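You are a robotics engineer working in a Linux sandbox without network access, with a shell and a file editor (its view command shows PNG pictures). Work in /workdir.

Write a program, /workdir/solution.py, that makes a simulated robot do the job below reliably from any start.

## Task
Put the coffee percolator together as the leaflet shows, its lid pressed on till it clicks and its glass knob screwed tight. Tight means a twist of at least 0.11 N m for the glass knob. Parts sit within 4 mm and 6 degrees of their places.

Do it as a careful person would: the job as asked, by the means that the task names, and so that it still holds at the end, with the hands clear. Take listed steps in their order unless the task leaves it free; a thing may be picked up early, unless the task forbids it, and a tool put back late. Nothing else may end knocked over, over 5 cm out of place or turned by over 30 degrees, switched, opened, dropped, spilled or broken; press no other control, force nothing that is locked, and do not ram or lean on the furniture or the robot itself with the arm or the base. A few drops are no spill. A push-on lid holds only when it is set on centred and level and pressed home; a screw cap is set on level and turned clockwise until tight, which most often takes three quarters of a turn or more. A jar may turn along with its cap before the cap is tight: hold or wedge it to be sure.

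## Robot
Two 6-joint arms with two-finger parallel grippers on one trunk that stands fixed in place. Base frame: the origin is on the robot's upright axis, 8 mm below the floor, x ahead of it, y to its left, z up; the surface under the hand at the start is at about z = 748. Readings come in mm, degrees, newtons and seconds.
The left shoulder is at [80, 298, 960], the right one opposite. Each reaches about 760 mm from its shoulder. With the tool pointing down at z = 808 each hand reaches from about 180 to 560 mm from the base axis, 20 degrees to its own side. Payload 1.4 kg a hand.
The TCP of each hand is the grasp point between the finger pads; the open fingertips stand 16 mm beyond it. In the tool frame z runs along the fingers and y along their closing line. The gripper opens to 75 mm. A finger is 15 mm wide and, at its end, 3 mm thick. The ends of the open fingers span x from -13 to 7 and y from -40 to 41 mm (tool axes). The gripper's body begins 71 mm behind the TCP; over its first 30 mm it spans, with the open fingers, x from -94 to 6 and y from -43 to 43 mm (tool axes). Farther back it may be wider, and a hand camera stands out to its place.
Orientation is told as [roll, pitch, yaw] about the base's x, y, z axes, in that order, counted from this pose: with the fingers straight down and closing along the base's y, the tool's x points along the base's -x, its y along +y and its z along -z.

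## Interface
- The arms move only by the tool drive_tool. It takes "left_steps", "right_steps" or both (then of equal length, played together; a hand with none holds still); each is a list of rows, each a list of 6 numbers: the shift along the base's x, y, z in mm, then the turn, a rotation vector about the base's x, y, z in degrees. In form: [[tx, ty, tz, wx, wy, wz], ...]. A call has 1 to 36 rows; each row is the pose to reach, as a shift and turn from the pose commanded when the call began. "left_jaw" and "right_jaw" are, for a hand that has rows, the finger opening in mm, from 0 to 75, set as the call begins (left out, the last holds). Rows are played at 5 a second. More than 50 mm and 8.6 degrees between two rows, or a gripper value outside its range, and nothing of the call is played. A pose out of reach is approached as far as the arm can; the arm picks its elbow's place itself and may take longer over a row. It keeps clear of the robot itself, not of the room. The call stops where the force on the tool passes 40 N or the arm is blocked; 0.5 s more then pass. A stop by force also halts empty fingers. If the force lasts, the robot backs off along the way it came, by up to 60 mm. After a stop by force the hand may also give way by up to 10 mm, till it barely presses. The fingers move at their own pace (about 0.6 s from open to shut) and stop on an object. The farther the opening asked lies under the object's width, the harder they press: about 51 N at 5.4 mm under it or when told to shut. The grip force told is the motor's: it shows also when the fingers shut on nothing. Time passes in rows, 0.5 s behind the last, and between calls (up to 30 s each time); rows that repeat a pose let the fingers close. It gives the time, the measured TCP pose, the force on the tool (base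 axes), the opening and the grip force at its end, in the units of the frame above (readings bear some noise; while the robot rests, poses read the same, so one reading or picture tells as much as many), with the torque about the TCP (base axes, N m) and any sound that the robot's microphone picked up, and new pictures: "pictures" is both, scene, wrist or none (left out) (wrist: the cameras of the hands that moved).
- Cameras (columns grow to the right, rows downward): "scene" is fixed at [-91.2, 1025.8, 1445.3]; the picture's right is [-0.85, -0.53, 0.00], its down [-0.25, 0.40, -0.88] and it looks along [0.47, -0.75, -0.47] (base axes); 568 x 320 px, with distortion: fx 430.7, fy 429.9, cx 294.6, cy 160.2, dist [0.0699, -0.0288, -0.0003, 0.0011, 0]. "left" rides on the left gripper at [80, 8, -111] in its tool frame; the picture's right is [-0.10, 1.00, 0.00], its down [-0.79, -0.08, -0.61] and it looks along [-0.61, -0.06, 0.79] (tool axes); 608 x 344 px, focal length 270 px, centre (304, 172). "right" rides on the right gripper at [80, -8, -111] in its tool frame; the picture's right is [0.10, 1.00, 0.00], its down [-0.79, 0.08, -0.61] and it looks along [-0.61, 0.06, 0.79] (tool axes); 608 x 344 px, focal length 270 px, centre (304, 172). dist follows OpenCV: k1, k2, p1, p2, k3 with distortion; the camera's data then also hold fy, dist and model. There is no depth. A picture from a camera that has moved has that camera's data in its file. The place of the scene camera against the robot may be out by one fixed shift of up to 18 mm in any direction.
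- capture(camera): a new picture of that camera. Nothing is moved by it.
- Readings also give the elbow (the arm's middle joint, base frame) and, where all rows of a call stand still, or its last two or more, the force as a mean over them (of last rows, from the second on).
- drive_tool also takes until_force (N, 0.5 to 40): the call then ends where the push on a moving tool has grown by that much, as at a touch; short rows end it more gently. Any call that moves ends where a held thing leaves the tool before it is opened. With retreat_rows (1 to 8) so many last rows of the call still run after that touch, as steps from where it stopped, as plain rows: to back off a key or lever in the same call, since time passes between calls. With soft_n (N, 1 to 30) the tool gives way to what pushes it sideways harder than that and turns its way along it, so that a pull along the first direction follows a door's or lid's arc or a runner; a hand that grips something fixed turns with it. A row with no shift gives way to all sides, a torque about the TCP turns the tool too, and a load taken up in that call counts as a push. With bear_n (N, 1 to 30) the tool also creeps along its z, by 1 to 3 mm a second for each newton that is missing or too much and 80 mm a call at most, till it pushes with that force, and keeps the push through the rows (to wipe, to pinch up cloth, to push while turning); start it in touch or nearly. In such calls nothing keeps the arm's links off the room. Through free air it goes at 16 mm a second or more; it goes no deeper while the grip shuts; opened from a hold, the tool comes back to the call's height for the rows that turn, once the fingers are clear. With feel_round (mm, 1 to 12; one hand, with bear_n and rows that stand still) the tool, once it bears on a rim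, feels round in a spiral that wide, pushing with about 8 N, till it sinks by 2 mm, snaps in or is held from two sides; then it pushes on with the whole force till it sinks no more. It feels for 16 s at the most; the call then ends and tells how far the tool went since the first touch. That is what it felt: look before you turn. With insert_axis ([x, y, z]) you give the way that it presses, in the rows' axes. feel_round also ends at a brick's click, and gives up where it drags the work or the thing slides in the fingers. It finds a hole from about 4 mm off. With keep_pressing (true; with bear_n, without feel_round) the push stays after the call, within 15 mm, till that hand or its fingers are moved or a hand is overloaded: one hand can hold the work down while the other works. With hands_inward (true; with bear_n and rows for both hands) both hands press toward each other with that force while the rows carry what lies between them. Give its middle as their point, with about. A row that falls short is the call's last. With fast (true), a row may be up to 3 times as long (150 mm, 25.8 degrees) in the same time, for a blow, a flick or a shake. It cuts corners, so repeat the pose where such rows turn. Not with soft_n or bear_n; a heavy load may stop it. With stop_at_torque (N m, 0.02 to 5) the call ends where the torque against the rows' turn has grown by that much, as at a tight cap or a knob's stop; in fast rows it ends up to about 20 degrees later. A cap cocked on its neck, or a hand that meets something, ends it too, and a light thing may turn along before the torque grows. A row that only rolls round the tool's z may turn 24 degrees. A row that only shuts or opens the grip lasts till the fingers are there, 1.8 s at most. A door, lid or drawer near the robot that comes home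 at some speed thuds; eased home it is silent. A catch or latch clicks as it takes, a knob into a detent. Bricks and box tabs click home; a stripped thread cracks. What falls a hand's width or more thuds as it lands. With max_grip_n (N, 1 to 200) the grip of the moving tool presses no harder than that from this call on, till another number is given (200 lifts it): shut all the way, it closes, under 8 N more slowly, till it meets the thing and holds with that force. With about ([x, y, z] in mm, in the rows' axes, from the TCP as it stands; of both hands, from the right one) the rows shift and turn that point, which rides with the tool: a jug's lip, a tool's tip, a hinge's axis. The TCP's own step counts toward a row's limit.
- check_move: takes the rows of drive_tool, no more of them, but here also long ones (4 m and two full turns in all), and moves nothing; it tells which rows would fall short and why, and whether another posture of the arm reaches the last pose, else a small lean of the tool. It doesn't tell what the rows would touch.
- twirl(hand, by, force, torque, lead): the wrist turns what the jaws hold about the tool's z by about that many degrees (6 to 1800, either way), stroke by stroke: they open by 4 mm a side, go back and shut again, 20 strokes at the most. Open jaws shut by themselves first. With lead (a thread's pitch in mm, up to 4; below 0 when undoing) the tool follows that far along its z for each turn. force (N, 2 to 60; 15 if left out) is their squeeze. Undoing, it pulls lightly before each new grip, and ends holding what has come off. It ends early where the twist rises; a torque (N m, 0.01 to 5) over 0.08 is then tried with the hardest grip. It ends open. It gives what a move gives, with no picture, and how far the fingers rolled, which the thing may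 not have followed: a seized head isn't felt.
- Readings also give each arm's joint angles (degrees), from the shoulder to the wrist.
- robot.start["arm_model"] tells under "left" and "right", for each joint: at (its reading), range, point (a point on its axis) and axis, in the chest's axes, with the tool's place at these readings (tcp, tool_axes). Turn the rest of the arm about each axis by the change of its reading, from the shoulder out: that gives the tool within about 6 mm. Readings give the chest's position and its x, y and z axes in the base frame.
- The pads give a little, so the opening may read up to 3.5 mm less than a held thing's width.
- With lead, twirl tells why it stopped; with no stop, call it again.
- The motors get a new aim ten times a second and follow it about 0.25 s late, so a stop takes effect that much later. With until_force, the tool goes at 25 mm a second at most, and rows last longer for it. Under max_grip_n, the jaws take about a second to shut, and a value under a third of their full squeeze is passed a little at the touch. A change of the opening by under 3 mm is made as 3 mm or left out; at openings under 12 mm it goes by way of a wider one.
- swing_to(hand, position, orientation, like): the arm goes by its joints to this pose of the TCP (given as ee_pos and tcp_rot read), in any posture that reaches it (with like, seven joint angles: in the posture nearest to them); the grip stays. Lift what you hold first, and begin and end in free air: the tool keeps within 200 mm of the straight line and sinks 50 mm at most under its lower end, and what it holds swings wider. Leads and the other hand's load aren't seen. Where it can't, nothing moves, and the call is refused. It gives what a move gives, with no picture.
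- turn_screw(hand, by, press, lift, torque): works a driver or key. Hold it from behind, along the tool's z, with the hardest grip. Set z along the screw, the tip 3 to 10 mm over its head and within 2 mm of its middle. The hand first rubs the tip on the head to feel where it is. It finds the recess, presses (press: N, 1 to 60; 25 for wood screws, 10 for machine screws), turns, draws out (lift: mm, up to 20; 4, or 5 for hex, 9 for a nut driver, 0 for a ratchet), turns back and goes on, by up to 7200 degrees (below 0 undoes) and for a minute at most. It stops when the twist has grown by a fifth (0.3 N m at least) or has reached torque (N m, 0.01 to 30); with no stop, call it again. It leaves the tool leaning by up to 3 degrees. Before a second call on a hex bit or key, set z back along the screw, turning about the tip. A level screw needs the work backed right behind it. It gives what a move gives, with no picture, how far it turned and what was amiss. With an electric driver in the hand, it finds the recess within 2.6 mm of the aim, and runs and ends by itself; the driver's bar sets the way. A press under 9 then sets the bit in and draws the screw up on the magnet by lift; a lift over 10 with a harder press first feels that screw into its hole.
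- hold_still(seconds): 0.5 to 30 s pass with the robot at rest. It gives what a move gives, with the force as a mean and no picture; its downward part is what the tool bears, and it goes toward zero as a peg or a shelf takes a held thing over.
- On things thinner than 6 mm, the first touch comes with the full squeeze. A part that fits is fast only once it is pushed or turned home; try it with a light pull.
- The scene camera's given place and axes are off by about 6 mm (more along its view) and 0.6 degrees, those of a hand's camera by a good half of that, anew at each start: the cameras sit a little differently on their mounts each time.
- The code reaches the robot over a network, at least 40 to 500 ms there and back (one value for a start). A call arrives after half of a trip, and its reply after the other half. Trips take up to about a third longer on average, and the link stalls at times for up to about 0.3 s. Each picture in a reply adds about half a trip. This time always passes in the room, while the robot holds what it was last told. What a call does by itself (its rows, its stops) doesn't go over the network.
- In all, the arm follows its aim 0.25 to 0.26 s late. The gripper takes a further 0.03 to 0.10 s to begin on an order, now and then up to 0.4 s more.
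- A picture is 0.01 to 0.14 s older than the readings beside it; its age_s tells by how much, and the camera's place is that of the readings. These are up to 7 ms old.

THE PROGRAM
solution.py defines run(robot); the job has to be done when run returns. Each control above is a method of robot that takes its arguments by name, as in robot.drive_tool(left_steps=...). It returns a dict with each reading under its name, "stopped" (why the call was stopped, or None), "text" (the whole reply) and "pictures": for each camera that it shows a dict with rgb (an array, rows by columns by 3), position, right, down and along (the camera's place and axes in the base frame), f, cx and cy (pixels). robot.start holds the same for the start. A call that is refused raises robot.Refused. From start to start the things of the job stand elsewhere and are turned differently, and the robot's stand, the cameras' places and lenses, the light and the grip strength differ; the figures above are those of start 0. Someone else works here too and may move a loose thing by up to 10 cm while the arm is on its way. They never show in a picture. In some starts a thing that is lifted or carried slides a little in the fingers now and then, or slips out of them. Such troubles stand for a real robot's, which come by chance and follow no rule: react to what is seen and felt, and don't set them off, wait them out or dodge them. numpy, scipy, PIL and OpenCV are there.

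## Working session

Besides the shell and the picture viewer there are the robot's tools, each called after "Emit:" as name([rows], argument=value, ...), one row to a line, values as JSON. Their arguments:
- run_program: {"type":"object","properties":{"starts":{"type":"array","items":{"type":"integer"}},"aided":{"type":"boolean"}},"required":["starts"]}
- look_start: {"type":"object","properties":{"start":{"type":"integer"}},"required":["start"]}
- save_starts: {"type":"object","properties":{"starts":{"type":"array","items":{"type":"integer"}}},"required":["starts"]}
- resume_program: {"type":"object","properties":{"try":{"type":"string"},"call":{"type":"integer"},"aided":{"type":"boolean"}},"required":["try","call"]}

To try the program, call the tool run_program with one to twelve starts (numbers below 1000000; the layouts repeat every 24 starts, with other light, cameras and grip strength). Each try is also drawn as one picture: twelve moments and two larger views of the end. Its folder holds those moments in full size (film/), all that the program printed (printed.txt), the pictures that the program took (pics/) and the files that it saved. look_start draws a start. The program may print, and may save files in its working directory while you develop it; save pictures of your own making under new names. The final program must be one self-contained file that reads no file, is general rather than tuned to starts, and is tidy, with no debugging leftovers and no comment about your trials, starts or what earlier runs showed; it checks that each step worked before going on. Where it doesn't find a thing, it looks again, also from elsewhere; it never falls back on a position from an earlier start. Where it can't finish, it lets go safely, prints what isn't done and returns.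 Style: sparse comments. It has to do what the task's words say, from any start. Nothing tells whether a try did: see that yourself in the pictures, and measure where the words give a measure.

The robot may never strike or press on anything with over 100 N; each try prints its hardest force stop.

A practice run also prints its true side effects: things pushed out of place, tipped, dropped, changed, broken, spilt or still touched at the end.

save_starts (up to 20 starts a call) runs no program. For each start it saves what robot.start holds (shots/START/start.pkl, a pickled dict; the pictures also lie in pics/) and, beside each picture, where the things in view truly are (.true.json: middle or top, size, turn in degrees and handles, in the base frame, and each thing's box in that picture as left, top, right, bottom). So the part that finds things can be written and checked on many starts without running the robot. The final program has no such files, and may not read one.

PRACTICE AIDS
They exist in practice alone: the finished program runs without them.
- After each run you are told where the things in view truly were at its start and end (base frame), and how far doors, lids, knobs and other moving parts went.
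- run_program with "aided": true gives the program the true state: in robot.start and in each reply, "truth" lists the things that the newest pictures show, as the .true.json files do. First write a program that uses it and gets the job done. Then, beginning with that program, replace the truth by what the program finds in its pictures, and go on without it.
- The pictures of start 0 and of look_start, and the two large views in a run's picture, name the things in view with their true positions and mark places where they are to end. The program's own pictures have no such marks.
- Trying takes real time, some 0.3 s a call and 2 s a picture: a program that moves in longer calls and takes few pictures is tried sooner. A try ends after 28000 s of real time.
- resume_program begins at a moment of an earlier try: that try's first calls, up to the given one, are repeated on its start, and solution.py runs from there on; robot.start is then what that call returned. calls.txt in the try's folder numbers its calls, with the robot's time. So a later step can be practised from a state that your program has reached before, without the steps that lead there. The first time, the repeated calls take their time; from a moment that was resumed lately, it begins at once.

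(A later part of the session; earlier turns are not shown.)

```bash
cd /workdir && ls && wc -l mod/*.py
```

```text
L
__pycache__
a.txt
b.txt
bias.pkl
build.sh
cal1.py
cal2.py
cal3.py
cal4.py
cal5.py
dev
fing.py
geo.py
kin.py
mod
mod_029
mod_031
mont.py
mount.pkl
pics
plot.py
res.pkl
resume.txt
runs
shots
show.py
solution.py
src
start0
t.py
tab.py
  111 mod/00_base.py
  129 mod/10_shapes.py
  128 mod/20_kin.py
  157 mod/25_arm.py
  360 mod/30_see.py
  146 mod/40_scene.py
  291 mod/50_plan.py
  283 mod/60_job.py
  334 mod/70_assemble.py
 1939 total
```

```bash
cd /workdir && cat mod/70_assemble.py
```

```text
# ---------------------------------------------------------------- putting it together

LID_LEAN = 5.0
TIGHT = 0.18
TRIAL_SHIFTS = np.vstack([np.zeros((2, 3)), 1.2 * direction([0, 180, 90, 270]), 2.2 * direction([45, 225, 135, 315])])


class Assembler(Worker):
    def __init__(self, robot):
        super().__init__(robot)
        self.done, self.fetched = [], []
        self.axis = np.zeros(3)
        self.tube = np.zeros(3)
        self.clicked = False

    @property
    def pot_foot(self):
        return self.scene.things[POT].foot

    def watch(self, arm, *poses):
        """Posts the other hand where it sees the pot from the side while this one works through the poses."""
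        helper, busy = self.other(arm), space_taken(arm, self.bulk(arm, 60), *poses)
        pitch = 40 if self.hold and self.hold.shape is SPRING else 27
        post = lookout(self.scene, helper, self.pot_foot + POT_HEIGHT * UP, busy, bearing(self.pot_foot - arm.root), pitch)
        self.travel(helper, post, 75, right_of_way=False)

    def see_pot(self, arm, cover=()):
        """Pictures from both hands, brought into line by the pot, and the pot where this arm's readings put it."""
        views, pots = [self.look(arm), self.look(self.other(arm))], []
        for view in views:
            pot = Thing(CLOSED_POT if LID in self.done else POT, pose(self.pot_foot), (3, 3, 2, 0.4, 0.4, 1), False, POT_HEIGHT)
            if view.arm is not arm or len(view.outline(pot, cover)[0]) > 90:
                seek([view], pot, cover)
                if quality(fit([view], [pot], 0, cover, slack=0.01), pot) < 0.4:
                    show(view, [pot], 'nopot')  # DEV
                    raise Setback("the pot is not where it was")
                pots.append(pot)
        views[0].station.slack = (0.01,) * 6
        views[1].shift(pots[0].top - pots[-1].top)
        self.scene.things[POT] = Thing(POT, pose((*(pots[0].top + pots[-1].top)[:2] / 2, self.scene.table)))
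        return views, pots[0]

    def see_held(self):
        hold = self.hold
        slack = (0.8, 0.6, 3, 0.6, 1.5, 1) if hold.shape is SPRING else (3, 0.6, 3, 0.6, 4, 1)
        held = Thing(hold.shape, hold.arm.tool @ hold.Z, slack, False, hold.height + 4)
        held.expected = hold.arm.tool @ hold.as_taken
        views, pot = self.see_pot(hold.arm, [held])
        seek(views, held, [pot])
        found = fit(views, [pot, held], 0)
        report(self, 'held', views, pot, held, found)  # DEV
        if not hold.firm or quality(found, held) < 0.35:
            raise Setback(f"the {hold.shape.name} has slipped")
        hold.Z = inv(views[0].tool) @ held.X
        return pot, held

    def see_seated(self, arm, shape, height=0):
        """The pot, the part in or on it, and the stem."""
        axis = self.axis * (HANDLING[shape].meets == STEM_TIP or shape is STEM)
        seat = pose(axis + max(height, HANDLING[shape].sits) * UP)
        views, pot = self.see_pot(arm, [Thing(shape, shifted(seat, self.pot_foot))])
        stem = Thing(STEM, pot.X @ pose(self.axis + HANDLING[STEM].sits * UP), (3, 3, 0.7, 0.2, 0.2, 1), False, STEM.height)
        below = [Thing(other, pot.X @ pose(self.axis + HANDLING[other].sits * UP)) for other in self.done[1:]]
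        results, lean = [], 250 / shape.radius
        for rise, slack in ((0, (2, 2, 2, 1, 1, 1)), *((rise, (2, 2, 5, lean, lean, 1)) for rise in range(5, 45, 12))):
            part = stem if shape is STEM else Thing(shape, shifted(pot.X @ seat, rise * UP), slack, False, shape.height / 2)
            others = [pot] if shape is STEM else [pot, stem, *below]
            seek(views, part, others)
            found = fit(views, [part], 0, others, slack=0.01)
            results.append((quality(found, part) * (apply(inv(pot.X), part.foot)[2] > HANDLING[shape].sits - 4.5), part))
            report(self, 'seat', views, pot, part, found)  # DEV
            if results[-1][0] > 0.6:
                break
        match, part = max(results, key=first)
        if match < 0.45:
            raise Setback(f"the {shape.name} is not to be seen in its place")
        if shape in (BASKET, FILTER, PLATE):
            seek(views, stem, [pot, part, *below])
            found = fit(views, [stem], 0, [pot, part, *below], slack=0.01)
            report(self, 'stem', views, pot, stem, found)  # DEV
        self.axis = apply(inv(pot.X), stem.top) * (1, 1, 0)
        if shape is BASKET:
            self.tube = apply(inv(pot.X), part.top) * (1, 1, 0)
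        return pot, part, stem

    def look_in(self):
        """Brings the better placed hand over the pot, as upright as it can be, and returns its arm."""
        foot = self.pot_foot
        arm = min(self.arms, key=lambda arm: max(norm((foot - arm.root)[:2]), 500) + norm(foot - arm.tool[:3, 3]) / 100)
        poses = pose(foot + (self.scene.crown_top + 35) * UP, (0, 0, bearing(foot - arm.root))) @ UPRIGHT_GRASPS
        X = poses[np.argmin(strain(arm, poses) + PITCHES / 2)]
        self.travel(arm, X)
        self.watch(arm, X, shifted(X, -70 * UP))
        arm.grip(60)
        return arm

    def straddle(self, arm, place, opening):
        X = grasp_pose(place, bearing(place - arm.root), tilt(arm.tool @ DOWNWARD))
        arm.grip(opening)
        arm.move(X, step=12)
        arm.nudge(X, FINGERTIP, (0.8, 0.8, 1.2, 1, 1, 6))

    def retake(self, arm, thing, height, lift):
        """Grips a part again that is in or on the pot."""
        self.straddle(arm, apply(thing.X, height * UP), HANDLING[thing.shape].width + 16)
        return self.lift(arm, thing, arm.tool, height, lift * UP)

    def tamp_ring(self, arm, pot):
        """Pushes a wedged ring down with a fingertip on either side of the neck."""
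        self.straddle(arm, apply(pot.X, (HANDLING[RING].sits + RING.height + 22) * UP), 31)
        arm.move(shifted(arm.tool, -22 * UP), step=5, free=False)

    def align(self, aim, gap=6.0, lean=0.0):
        """Holds the part's foot that far over a point of the pot, on the line along which the shoulder lowers it."""
        hold, arm = self.hold, self.hold.arm
        for _ in range(6):
            pot, held = self.see_held()
            rising = hold.rising
            goal = hold.tool_for(apply(pot.X, aim) + gap * rising, lean=lean)
            error, askew = apply(goal, hold.foot) - held.foot, twist(goal @ inv(arm.tool))[3:5]
            if norm(error - error[2] * rising) < 0.75 and abs(error[2]) < 2.5 and norm(askew) < 2:
                break
            if norm(error) > 12:
                arm.move(goal, step=10)
            arm.nudge(goal, hold.foot, (0.45, 0.45, 2, 1.2, 1.2, 8))
        return pot, gap - error[2]

    def dip(self, depth):
        """Lowers the part by the shoulder alone, so that no other joint slips."""
        arm = self.hold.arm
        turn = -depth / arm.levers(arm.q, self.hold.foot)[2, 1]
        arm.follow(arm.q + np.outer((1 / 3, 2 / 3, 1), turn * (JOINTS == 1)), free=False)

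    def engage(self, aim, depth):
        """Slips the held part over a tip in the pot, and makes sure that it went on by this depth."""
        for shift in TRIAL_SHIFTS:
            gap = self.align(aim + shift)[1]
            self.dip(gap + 8)
            pot, held = self.see_held()
            if apply(inv(pot.X), held.foot)[2] < aim[2] - depth:
                return pot
            self.dip(-8)
        raise Setback(f"the {self.hold.shape.name} does not go on")

    def put_stem(self, hold):
        pot = self.see_held()[0]
        above, inside = (hold.tool_for(apply(pot.X, height * UP)) for height in (160, 9))
        hold.arm.move(above, inside, step=15)
        self.stand_stem(self.see_pot(hold.arm)[1], np.zeros(3))

    def stand_stem(self, pot, aim):
        hold = self.hold
        hold.arm.nudge(hold.tool_for(pot.top + aim + (4 - POT_HEIGHT) * UP + 4 * hold.rising), hold.foot, (0.5, 0.5, 2, 1, 1, 8))
        self.dip(6)
        self.axis = np.zeros(3)

    def thread(self, hold):
        if hold.shape is FILTER:
            self.align(self.axis + STEM_TIP * UP)
            self.dip(12)
            pot = self.engage(self.tube + TUBE_TOP * UP, 3)
        else:
            pot = self.engage(self.axis + STEM_TIP * UP, 3.5)
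        hold.arm.move(hold.tool_for(apply(pot.X, self.axis + HANDLING[hold.shape].let_go * UP)), step=6, free=False)

    def ease_off(self, force):
        arm = self.hold.arm
        arm.play([arm.q + arm.lead_for(arm.q, FINGERTIP, -force * share * UP) for share in (0.6, 0.3, 0)])

    def put_lid(self, hold):
        """Dips the near side of the skirt in first, draws it against the wall, levels the lid and presses."""
        arm, out = hold.arm, direction(bearing(self.pot_foot - hold.arm.root))
        pot, gap = self.align(2.5 * out + POT_HEIGHT * UP, 10, LID_LEAN)
        self.body.heard = ""
        self.dip(gap + 3)
        steps = [hold.tool_for(apply(pot.X, height * UP), lean=lean) for height, lean in ((146, 4), (142, 0))]
        arm.move(*steps, step=4, push=(hold.foot, -1.2 * out - 3 * UP))
        q, hold.taken_at = arm.q, arm.tool
        for force in (10, 16, 22, 28, 34):
            arm.play([q + arm.lead_for(q, FINGERTIP, -(force - less) * UP) for less in (4, 2, 0, 0)])
            say(' press', force, self.body.reply[arm.name + '_ft_force'], self.body.heard)  # DEV
            if "snap" in self.body.heard or "click" in self.body.heard:
                self.clicked = True
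                break
        self.ease_off(force)

    def put_ring(self, hold):
        """The ring only passes over the neck once the fingers let it become round."""
        self.dip(self.align(NECK_TOP * UP, 5)[1] + 4)
        hold.arm.grip(HANDLING[RING].width - 0.7)
        self.dip(11)

    def put_knob(self, hold):
        self.dip(self.align(NECK_TOP * UP, 5)[1] + 7)

    def put_in(self, hold):
        arm, handling = hold.arm, HANDLING[hold.shape]
        above, inside = (hold.tool_for(self.pot_foot + height * UP) for height in (self.scene.crown_top + 25, handling.let_go))
        self.travel(arm, above, then=[inside])
        self.watch(arm, above, inside)
        checkpoint(self, 'over pot')  # DEV
        {STEM: self.put_stem, LID: self.put_lid, RING: self.put_ring, KNOB: self.put_knob}.get(hold.shape, self.thread)(hold)
        self.scene.crown_top = max(self.scene.crown_top, handling.let_go + hold.shape.height + 2)
        if hold.shape is not KNOB:
            self.let_go()

    def settle(self, shape):
        """Checks that the part sits in its place and the stem in the middle, and mends what doesn't."""
        if shape is SPRING:  # It lies too deep to be seen, but the basket's height tells that it is there.
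            shape = STEM
        handling, aim = HANDLING[shape], np.zeros(3)
        for attempt in range(6):
            arm = self.look_in()
            pot, part, stem = self.see_seated(arm, shape)
            seat = inv(pot.X) @ part.X
            amiss = seat[2, 3] > handling.sits + 3 or tilt(seat) > 4 or (shape is LID and not self.clicked)
            if amiss and shape is RING and norm(seat[:2, 3]) < 7:
                self.tamp_ring(arm, pot)
            elif amiss:
                self.put_in(self.retake(arm, part, handling.grips[0], 8))
            elif handling.sits < HANDLING[LID].sits and norm(self.axis) > (1.5 if shape is STEM else 2.3) + 0.15 * attempt:
                aim = (aim - 0.6 * self.axis) * (attempt > 0)
                self.retake(arm, stem, 144, 5)
                self.stand_stem(pot, aim)
                self.let_go()
            else:
                return
        raise Setback(f"the {shape.name} does not sit right")

    def twist_knob(self, angle, force=6):
        """Turns the held knob clockwise about its own axis while pressing on it. Returns the torque that is read."""
        hold, arm = self.hold, self.hold.arm
        axis = pose(apply(arm.tool, hold.foot))
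        poses = [axis @ pose(turn=-turn * UP) @ inv(axis) @ arm.tool for turn in np.linspace(0, angle, 3 + angle // 5)]
        aims = arm.led(np.array([arm.q, *(q for X in poses[1:] if (q := arm.joints_for(X)) is not None)]))[0]
        aims = [arm.q, *aims, aims[-1], aims[-1]]
        arm.play([q + arm.lead_for(q, hold.foot, -min(force, 14 + 14 * row) * UP) for row, q in enumerate(aims)])
        say(' twist', angle, force, self.body.reply[arm.name + '_wrist_torque'], self.body.reply[arm.name + '_ft_force'])  # DEV
        return arm.torque

    def tighten(self, enough):
        """Twists a little further, bearing down ever harder so that the pot doesn't turn along."""
        for force in (16, 22, 28):
            torque = self.twist_knob(6, force)
            self.ease_off(force)
            if torque > enough:
                return True
        return False

    def screw_tight(self):
        hold, arm = self.hold, self.hold.arm
        hold.taken_at, foot = arm.tool, apply(arm.tool, hold.foot)
        turns = [turn for turn in range(45, -46, -15) if abs(turn) < 20 or strain(arm, hold.tool_for(foot, turn)) < 10]
        self.watch(arm, *(hold.tool_for(foot, turn) for turn in turns))
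        pot, knob = self.see_held()
        now, torques, stiff = 0, [], False
        for _ in range(1100 // (turns[0] - turns[-1])):
            height = apply(inv(pot.X), knob.foot)[2]
            for turn in [turn for turn in turns if turn < now and (height < HANDLING[KNOB].sits + 2.5 or turn in (0, turns[-1]))]:
                if not stiff:
                    torques.append(self.twist_knob(now - turn))
                elif self.tighten(np.median(torques) + TIGHT):
                    self.let_go(17)
                    return
                now, stiff = turn, not stiff and torques[-1] > np.median(torques) + TIGHT / 2
            self.let_go(17)
            foot, now = apply(arm.tool, hold.foot), turns[0]
            arm.move(*(hold.tool_for(foot, turn) for turn in turns[-2::-1]), step=100)
            pot, knob, _ = self.see_seated(arm, KNOB, height)
            arm.nudge(hold.tool_for(knob.foot + 1.5 * UP, now), hold.foot, (1, 1, 1.5, 2, 2, 8))
            arm.grip(0, HANDLING[KNOB].force)
            self.hold = hold
        raise Setback("the knob does not get tight")

    def fit_part(self, shape):
        if shape in self.scene.things:
            hold = self.fetch(shape)
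            self.fetched.append(shape)
            self.put_in(hold)
        elif self.hold:  # DEV
            self.put_in(self.hold)  # DEV
        if shape not in self.fetched:
            raise Setback(f"the {shape.name} was not found")
        if shape is KNOB:
            if self.hold is None:
                arm = self.look_in()
                self.retake(arm, self.see_seated(arm, KNOB)[1], HANDLING[KNOB].grips[0], 0)
            self.screw_tight()
        checkpoint(self, 'settle')  # DEV
        self.settle(shape)

    def stand_pot(self):
        if not self.rearrange(POT, 12) and self.clear_way(POT, grasps(self.scene, POT, self.pot_foot)):
            self.rearrange(POT, 12)

    def assemble(self):
        for shape in (POT, *PARTS):
            if shape in self.done or shape is POT and self.fetched: continue  # DEV
            for attempt, swing in enumerate((0, 0, -14, 12, -7)):
                try:
                    if attempt or not self.scene.things:
                        self.free_hands()
                        self.survey([shape for shape in SEARCH_ORDER if shape not in self.done], swing)
                    checkpoint(self, shape.name)  # DEV
                    if shape is POT:
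                        self.stand_pot()
                    else:
                        self.fit_part(shape)
                        self.done.append(shape)
                    break
                except Setback as trouble:
                    print(f"Setback: {trouble}")
                    say('SETBACK', trouble)  # DEV
            else:
                return

    def withdraw(self):
        for _ in range(2):
            with suppress(Setback):
                self.free_hands()
        for arm in self.far_hand_last():
            with suppress(Setback):
                if self.hold:
                    self.let_go()
                self.park(arm)


def run(robot):
    assembler = Assembler(robot)
    assembler.assemble()
    assembler.withdraw()
    missing = [shape.name for shape in PARTS if shape not in assembler.done]
    print("Not fitted: " + ", ".join(missing) if missing else "The percolator is assembled.")
    finish(assembler)  # DEV
```

```bash
cd /workdir && cat mod/60_job.py
```

```text
# ---------------------------------------------------------------- handling things on the table

SURVEY = ((-35, 250, 1005, 5, 0), (-38, 400, 1005, 15, 0), (-5, 400, 1005, 15, 0), (-20, 440, 990, 20, -20))
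SEARCH_ORDER = (POT, LID, FILTER, RING, BASKET, PLATE, STEM, KNOB, SPRING)
POT_WEIGHT = 4.5
SAG = 1.5 * UP


def homes(arm):
    return [tool_pose(arm.root + 220 * direction(angle * arm.side) + 1000 * UP, angle * arm.side, 8) for angle in (12, 42, 72)]


class Hold:
    """A part between the shut fingers. Z is its pose in the tool frame."""

    def __init__(self, arm, thing, tool, height):
        self.arm, self.shape, self.height, self.taken_at = arm, thing.shape, height, arm.tool
        seen = inv(tool) @ thing.X
        x, y, z = apply(seen, height * UP)
        aside = np.sign(y) * WALL * (self.shape is POT)
        self.Z = pose((x, aside, z), (0, np.arctan2(seen[0, 2], seen[2, 2]) / RAD, 0)) @ pose(-height * UP)
        self.as_taken = self.Z

    @property
    def foot(self):
        return self.Z[:3, 3]

    @property
    def support(self):
        return (self.foot, POT_WEIGHT * UP) if self.shape is POT else None

    @property
    def firm(self):
        return 2 < self.arm.opening < HANDLING[self.shape].width + 3

    @property
    def rising(self):
        """How the shoulder alone moves the part, for each mm of height."""
        lever = self.arm.levers(self.arm.q, self.foot)[:3, 1]
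        return lever / lever[2]

    def tool_for(self, foot, turn=0, lean=0):
        return pose(foot, (0, 0, bearing(foot - self.arm.root) + turn)) @ pose(turn=(0, -lean, 0)) @ inv(self.Z)


class Worker:
    def __init__(self, robot):
        self.body = Body(robot)
        self.arms = [Arm(name, self.body) for name in ("left", "right")]
        self.scene = Scene(self.arms)
        self.hold = None

    def other(self, arm):
        return self.arms[arm is self.arms[0]]

    def look(self, arm):
        view = View(self.body.call("capture", camera=arm.name), arm, self.other(arm))
        log('view', arm.name, self.body.reply, [(a.errors.copy(), a.mount, a.table_tint) for a in self.arms], self.scene.table)  # DEV
        return view

    def bulk(self, arm, jaw=None):
        points = hand_points(round(max(arm.opening, jaw or 0)))
        if self.hold and self.hold.arm is arm:
            points = np.vstack([points, apply(self.hold.Z, self.hold.shape.hull)])
        return points

    def make_room(self, arm, poses, jaw=None):
        other, needed = self.other(arm), space_taken(arm, self.bulk(arm, jaw), arm.tool, *poses)
        gaps = [hands_gap(space_taken(other, self.bulk(other), X), needed) for X in (other.tool, *homes(other))]
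        if gaps[0] < ARMS_APART:
            self.park(other, np.minimum(gaps[1:], ARMS_APART + 10).argmax())

    def leave_pot(self, arm):
        pot = self.scene.things.get(POT)
        if pot and norm((arm.tool[:3, 3] - pot.foot)[:2]) < 40:
            rise = self.scene.posts_of(POT, pot.foot)[:, 3].max() + 15 - apply(arm.tool, self.bulk(arm))[:, 2].min()
            goals = [shifted(arm.tool, by * UP) for by in np.arange(rise, 0, -8)]
            if goals := [goal for goal in goals if arm.joints_for(goal) is not None]:
                arm.move(goals[0], step=12, free=False)

    def travel(self, arm, goal, jaw=None, then=(), right_of_way=True):
        if distance(arm.tool, goal) > 12:
            self.leave_pot(arm)
            cost, poses = route(self.scene, arm, arm.tool, goal, self.bulk(arm, jaw))
            if cost > 100: say('  route cost', arm.name, cost)  # DEV
            if right_of_way:
                self.make_room(arm, [*poses, *then], jaw)
            arm.move(*poses, jaw=jaw)

    def park(self, arm, aside=0):
        self.travel(arm, homes(arm)[aside], right_of_way=False)

    def far_hand_last(self):
        return sorted(self.arms, key=lambda arm: -arm.side * arm.tool[1, 3])

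    def survey(self, wanted, swing=0):
        """Looks over the table with both hands, finds the wanted things and, from them, the arms' errors."""
        scene, views = self.scene, []
        for arm in self.far_hand_last():
            self.park(arm)
        for arm in self.arms:
            arm.move(tool_pose((290, 300 * arm.side, 1000), 0, 4), jaw=75)
            own = [self.look(arm)]
            for angle, away, height, pitch, aside in SURVEY:
                place = arm.root + away * direction((angle + swing) * arm.side) + height * UP
                arm.move(tool_pose(place, (angle + swing + aside) * arm.side, pitch), jaw=0)
                own.append(self.look(arm))
            arm.move(homes(arm)[0], jaw=40)
            own.append(self.look(arm))
            if not scene.sightings:
                fit_mount(own)
                for view in own:
                    view.update()
                fit_table_tint(own, scene.table)
            views += own
        fresh = not scene.sightings
        for _ in range(2 * fresh):
            scene.calibrate(views)
        known, scene.things = scene.things, {}
        for shape in SEARCH_ORDER:
            if shape in wanted and (found := scene.find(views, shape)):
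                scene.sightings = [s for s in scene.sightings if not (fresh and s.thing.shape is shape)]
                scene.learn(found, views)
        scene.things = {**known, **scene.things}
        if POT not in scene.things:
            raise Setback("the pot was not found")
        scene.find_handle(views)
        scene.map_table(views)
        say('table', scene.table, 'handle', scene.handle, truth(self, POT))  # DEV

    def glance_aside(self, arm):
        start = arm.tool
        cost, (above, aside) = side_step(self.scene, arm, start, self.bulk(arm))
        say(' aside', cost, aside[:3, 3] - start[:3, 3])  # DEV
        if cost > IMPOSSIBLE / 2:
            return []
        self.make_room(arm, [aside])
        arm.move(above, aside, step=25)
        view = self.look(arm)
        arm.move(above, start, step=25)
        return [view]

    def close_in(self, shape, grasp, jaw):
        """Brings the fingers to a part on the table by sight. Returns the part and the tool's pose as seen."""
        scene, arm, noted = self.scene, grasp.arm, self.scene.things[shape]
        say(shape.name, arm.name, 'cost', grasp.cost, 'pitch', PITCHES[grasp.pitch], 'h', grasp.height, 't', self.body.reply['clock'])  # DEV
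        self.travel(arm, grasp.X @ BACK, jaw, then=[grasp.X])
        thing = Thing(shape, shifted(noted.X, SAG), (4, 4, 2.5, 0.3, 0.3, 1), False)
        earlier = self.glance_aside(arm) if shape is SPRING else []
        for step in range(5):
            views = [*earlier, self.look(arm)]
            found = fit(views, [thing], scene.table, scene.others(shape), slack=0.7) if step else []
            if quality(found[-1:], thing) < 0.45:
                earlier = views = views[-1:] if step else views
                thing = Thing(shape, thing.X, thing.slack, False)
                seek(views, thing, scene.others(shape))
                found = fit(views, [thing], scene.table, scene.others(shape), slack=0.7)
            goal = within_reach(arm, shifted(grasp.X, thing.foot - noted.foot) @ inv(motion(views[-1].station.fix)))
            error = apply(goal, FINGERTIP) - apply(arm.tool, FINGERTIP)
            show(views[-1], [thing], 'pick')  # DEV
            say(' pick', qs(found), thing.foot - noted.foot, error)  # DEV
            if quality(found[-1:], thing) < 0.45:
                scene.things.pop(shape)
                raise Setback(f"the {shape.name} is not where it was")
            if abs(error).max() < 1.5 or step == 4:
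                return thing, views[-1].tool
            if step == 0:
                arm.move(shifted(goal @ pose((0, 0, -30)), 4 * UP), within_reach(arm, shifted(goal, 4 * UP)), step=15)
            arm.nudge(goal, FINGERTIP, (1.2, 1.2, 1, 1.5, 1.5, 5))

    def lift(self, arm, thing, tool, height, by):
        handling = HANDLING[thing.shape]
        arm.grip(handling.jaw, handling.force)
        self.hold = Hold(arm, thing, tool, height)
        say(' grip', arm.opening, self.body.reply[arm.name + '_grasp_force'])  # DEV
        if self.hold.firm:
            arm.move(shifted(arm.tool, by), step=8, push=self.hold.support, free=False)
        if not self.hold.firm:
            raise Setback(f"the fingers missed the {thing.shape.name}")
        return self.hold

    def take(self, shape, grasp):
        thing, tool = self.close_in(shape, grasp, HANDLING[shape].width + 22)
        self.scene.things.pop(shape)
        return self.lift(grasp.arm, thing, tool, grasp.height, 14 * UP + 3 * direction(bearing(grasp.arm.root - thing.foot)))

    def let_go(self, gap=12):
        arm, shape = self.hold.arm, self.hold.shape
        self.hold = None
        arm.play([arm.q])
        arm.grip(HANDLING[shape].width + gap)

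    def set_down(self, tool):
        hold = self.hold
        hold.arm.move(shifted(tool, 3 * UP), step=6, push=hold.support, free=False)
        hold.arm.move(shifted(tool, -1.5 * UP), step=3, free=False)
        foot = apply(hold.arm.tool, hold.foot)
        self.let_go(22)
        self.scene.things[hold.shape] = Thing(hold.shape, pose((*foot[:2], self.scene.table)))
        hold.arm.move(hold.arm.tool @ BACK, step=15)

    def confirm(self, arm, shape):
        scene, views = self.scene, [self.look(arm)]
        thing = Thing(shape, scene.things[shape].X, (7, 7, 2, 0.3, 0.3, 1), False)
        seek(views, thing, scene.others(shape))
        found = fit(views, [thing], scene.table, scene.others(shape), slack=0.3)
        show(views[-1], [thing], 'confirm')  # DEV
        say(' confirm', qs(found), thing.foot - scene.things[shape].foot, truth(self, shape))  # DEV
        if quality(found, thing) < 0.5:
            raise Setback(f"the {shape.name} did not end up where it was put")
        scene.things[shape] = Thing(shape, pose((*thing.foot[:2], scene.table)))

    def pull_in(self, shape, grasp):
        arm = grasp.arm
        grasp.X = shifted(grasp.X, 2 * UP)
        self.close_in(shape, grasp, 0)
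        arm.play([arm.q + arm.lead_for(arm.q, FINGERTIP, -force * UP) for force in (2, 4, 6, 6)])
        show(self.look(arm), [], 'touch'); say(self.body.reply[arm.name + '_ft_force'], apply(arm.tool, FINGERTIP), truth(self, shape))  # DEV
        arm.move(shifted(arm.tool, grasp.pull), step=6, push=(FINGERTIP, 2 * unit(grasp.pull) - 5 * UP))
        show(self.look(arm), [], 'pulled'); say(self.body.reply[arm.name + '_ft_force'], apply(arm.tool, FINGERTIP), truth(self, shape))  # DEV
        arm.move(arm.tool @ BACK, step=15)
        self.scene.things[shape].X = shifted(self.scene.things[shape].X, grasp.pull)
        self.confirm(arm, shape)

    def rearrange(self, shape, gain):
        """Stands a thing elsewhere if that makes the rest of the job easier by at least this much."""
        scene, thing = self.scene, self.scene.things[shape]
        effort, grasp = best_grasp(grasps(scene, shape, thing.foot), shape, scene.posts([shape]))
        if grasp is None:
            return False
        if grasp.pull is not None:
            self.pull_in(shape, grasp)
            return True
        arm, outlook = grasp.arm, Outlook(scene, shape)
        now = outlook.cost(thing.foot)
        say('rearrange?', shape.name, now, effort)  # DEV
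        if now < gain or now < gain + effort / 2 + stand_for(outlook, shifted(grasp.X, 14 * UP), Hold(arm, thing, grasp.X, grasp.height))[0]:
            return False
        hold = self.take(shape, grasp)
        cost, poses, turn = stand_for(outlook, arm.tool, hold)
        if poses is None:
            raise Setback(f"there is no room for the {shape.name}")
        say(' stand', cost, (poses[-1] @ hold.Z)[:3, 3], turn, len(poses))  # DEV
        self.make_room(arm, poses)
        arm.move(*poses, step=25, push=hold.support)
        scene.handle += turn * (shape is POT)
        self.set_down(shifted(poses[-1], -14 * UP))
        self.confirm(arm, shape)
        return True

    def clear_way(self, shape, options):
        """Moves aside one part that is in the way of the best grasp."""
        scene = self.scene
        grasp = best_grasp(options, shape, scene.posts([shape, *PARTS]))[1]
        return grasp is not None and any(
            gap_to(grasp.points, scene.posts_of(other.shape, other.foot)) < 10 and self.rearrange(other.shape, 20)
            for other in scene.others(shape) if other.shape is not POT)

    def fetch(self, shape):
        scene = self.scene
        for _ in range(6):
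            options = grasps(scene, shape, scene.things[shape].foot)
            cost, grasp = best_grasp(options, shape, scene.posts([shape]), scene.things[POT].foot)
            if cost < RELAY_COST + 15 or not (self.clear_way(shape, options) or self.rearrange(shape, 20)):
                if grasp is not None:
                    return self.take(shape, grasp)
                break
        raise Setback(f"the {shape.name} is out of reach")

    def free_hands(self):
        """Puts back what is held, and leaves the hand open."""
        hold = self.hold
        if hold is None:
            return
        pot = self.scene.things.get(POT)
        in_pot = [pot is not None and norm((X[:3, 3] - pot.foot)[:2]) < 40 for X in (hold.taken_at, hold.arm.tool)]
        if hold.firm and not in_pot[0]:
            self.travel(hold.arm, shifted(hold.taken_at, 14 * UP))
            self.set_down(hold.taken_at)
        else:
            self.let_go()
```

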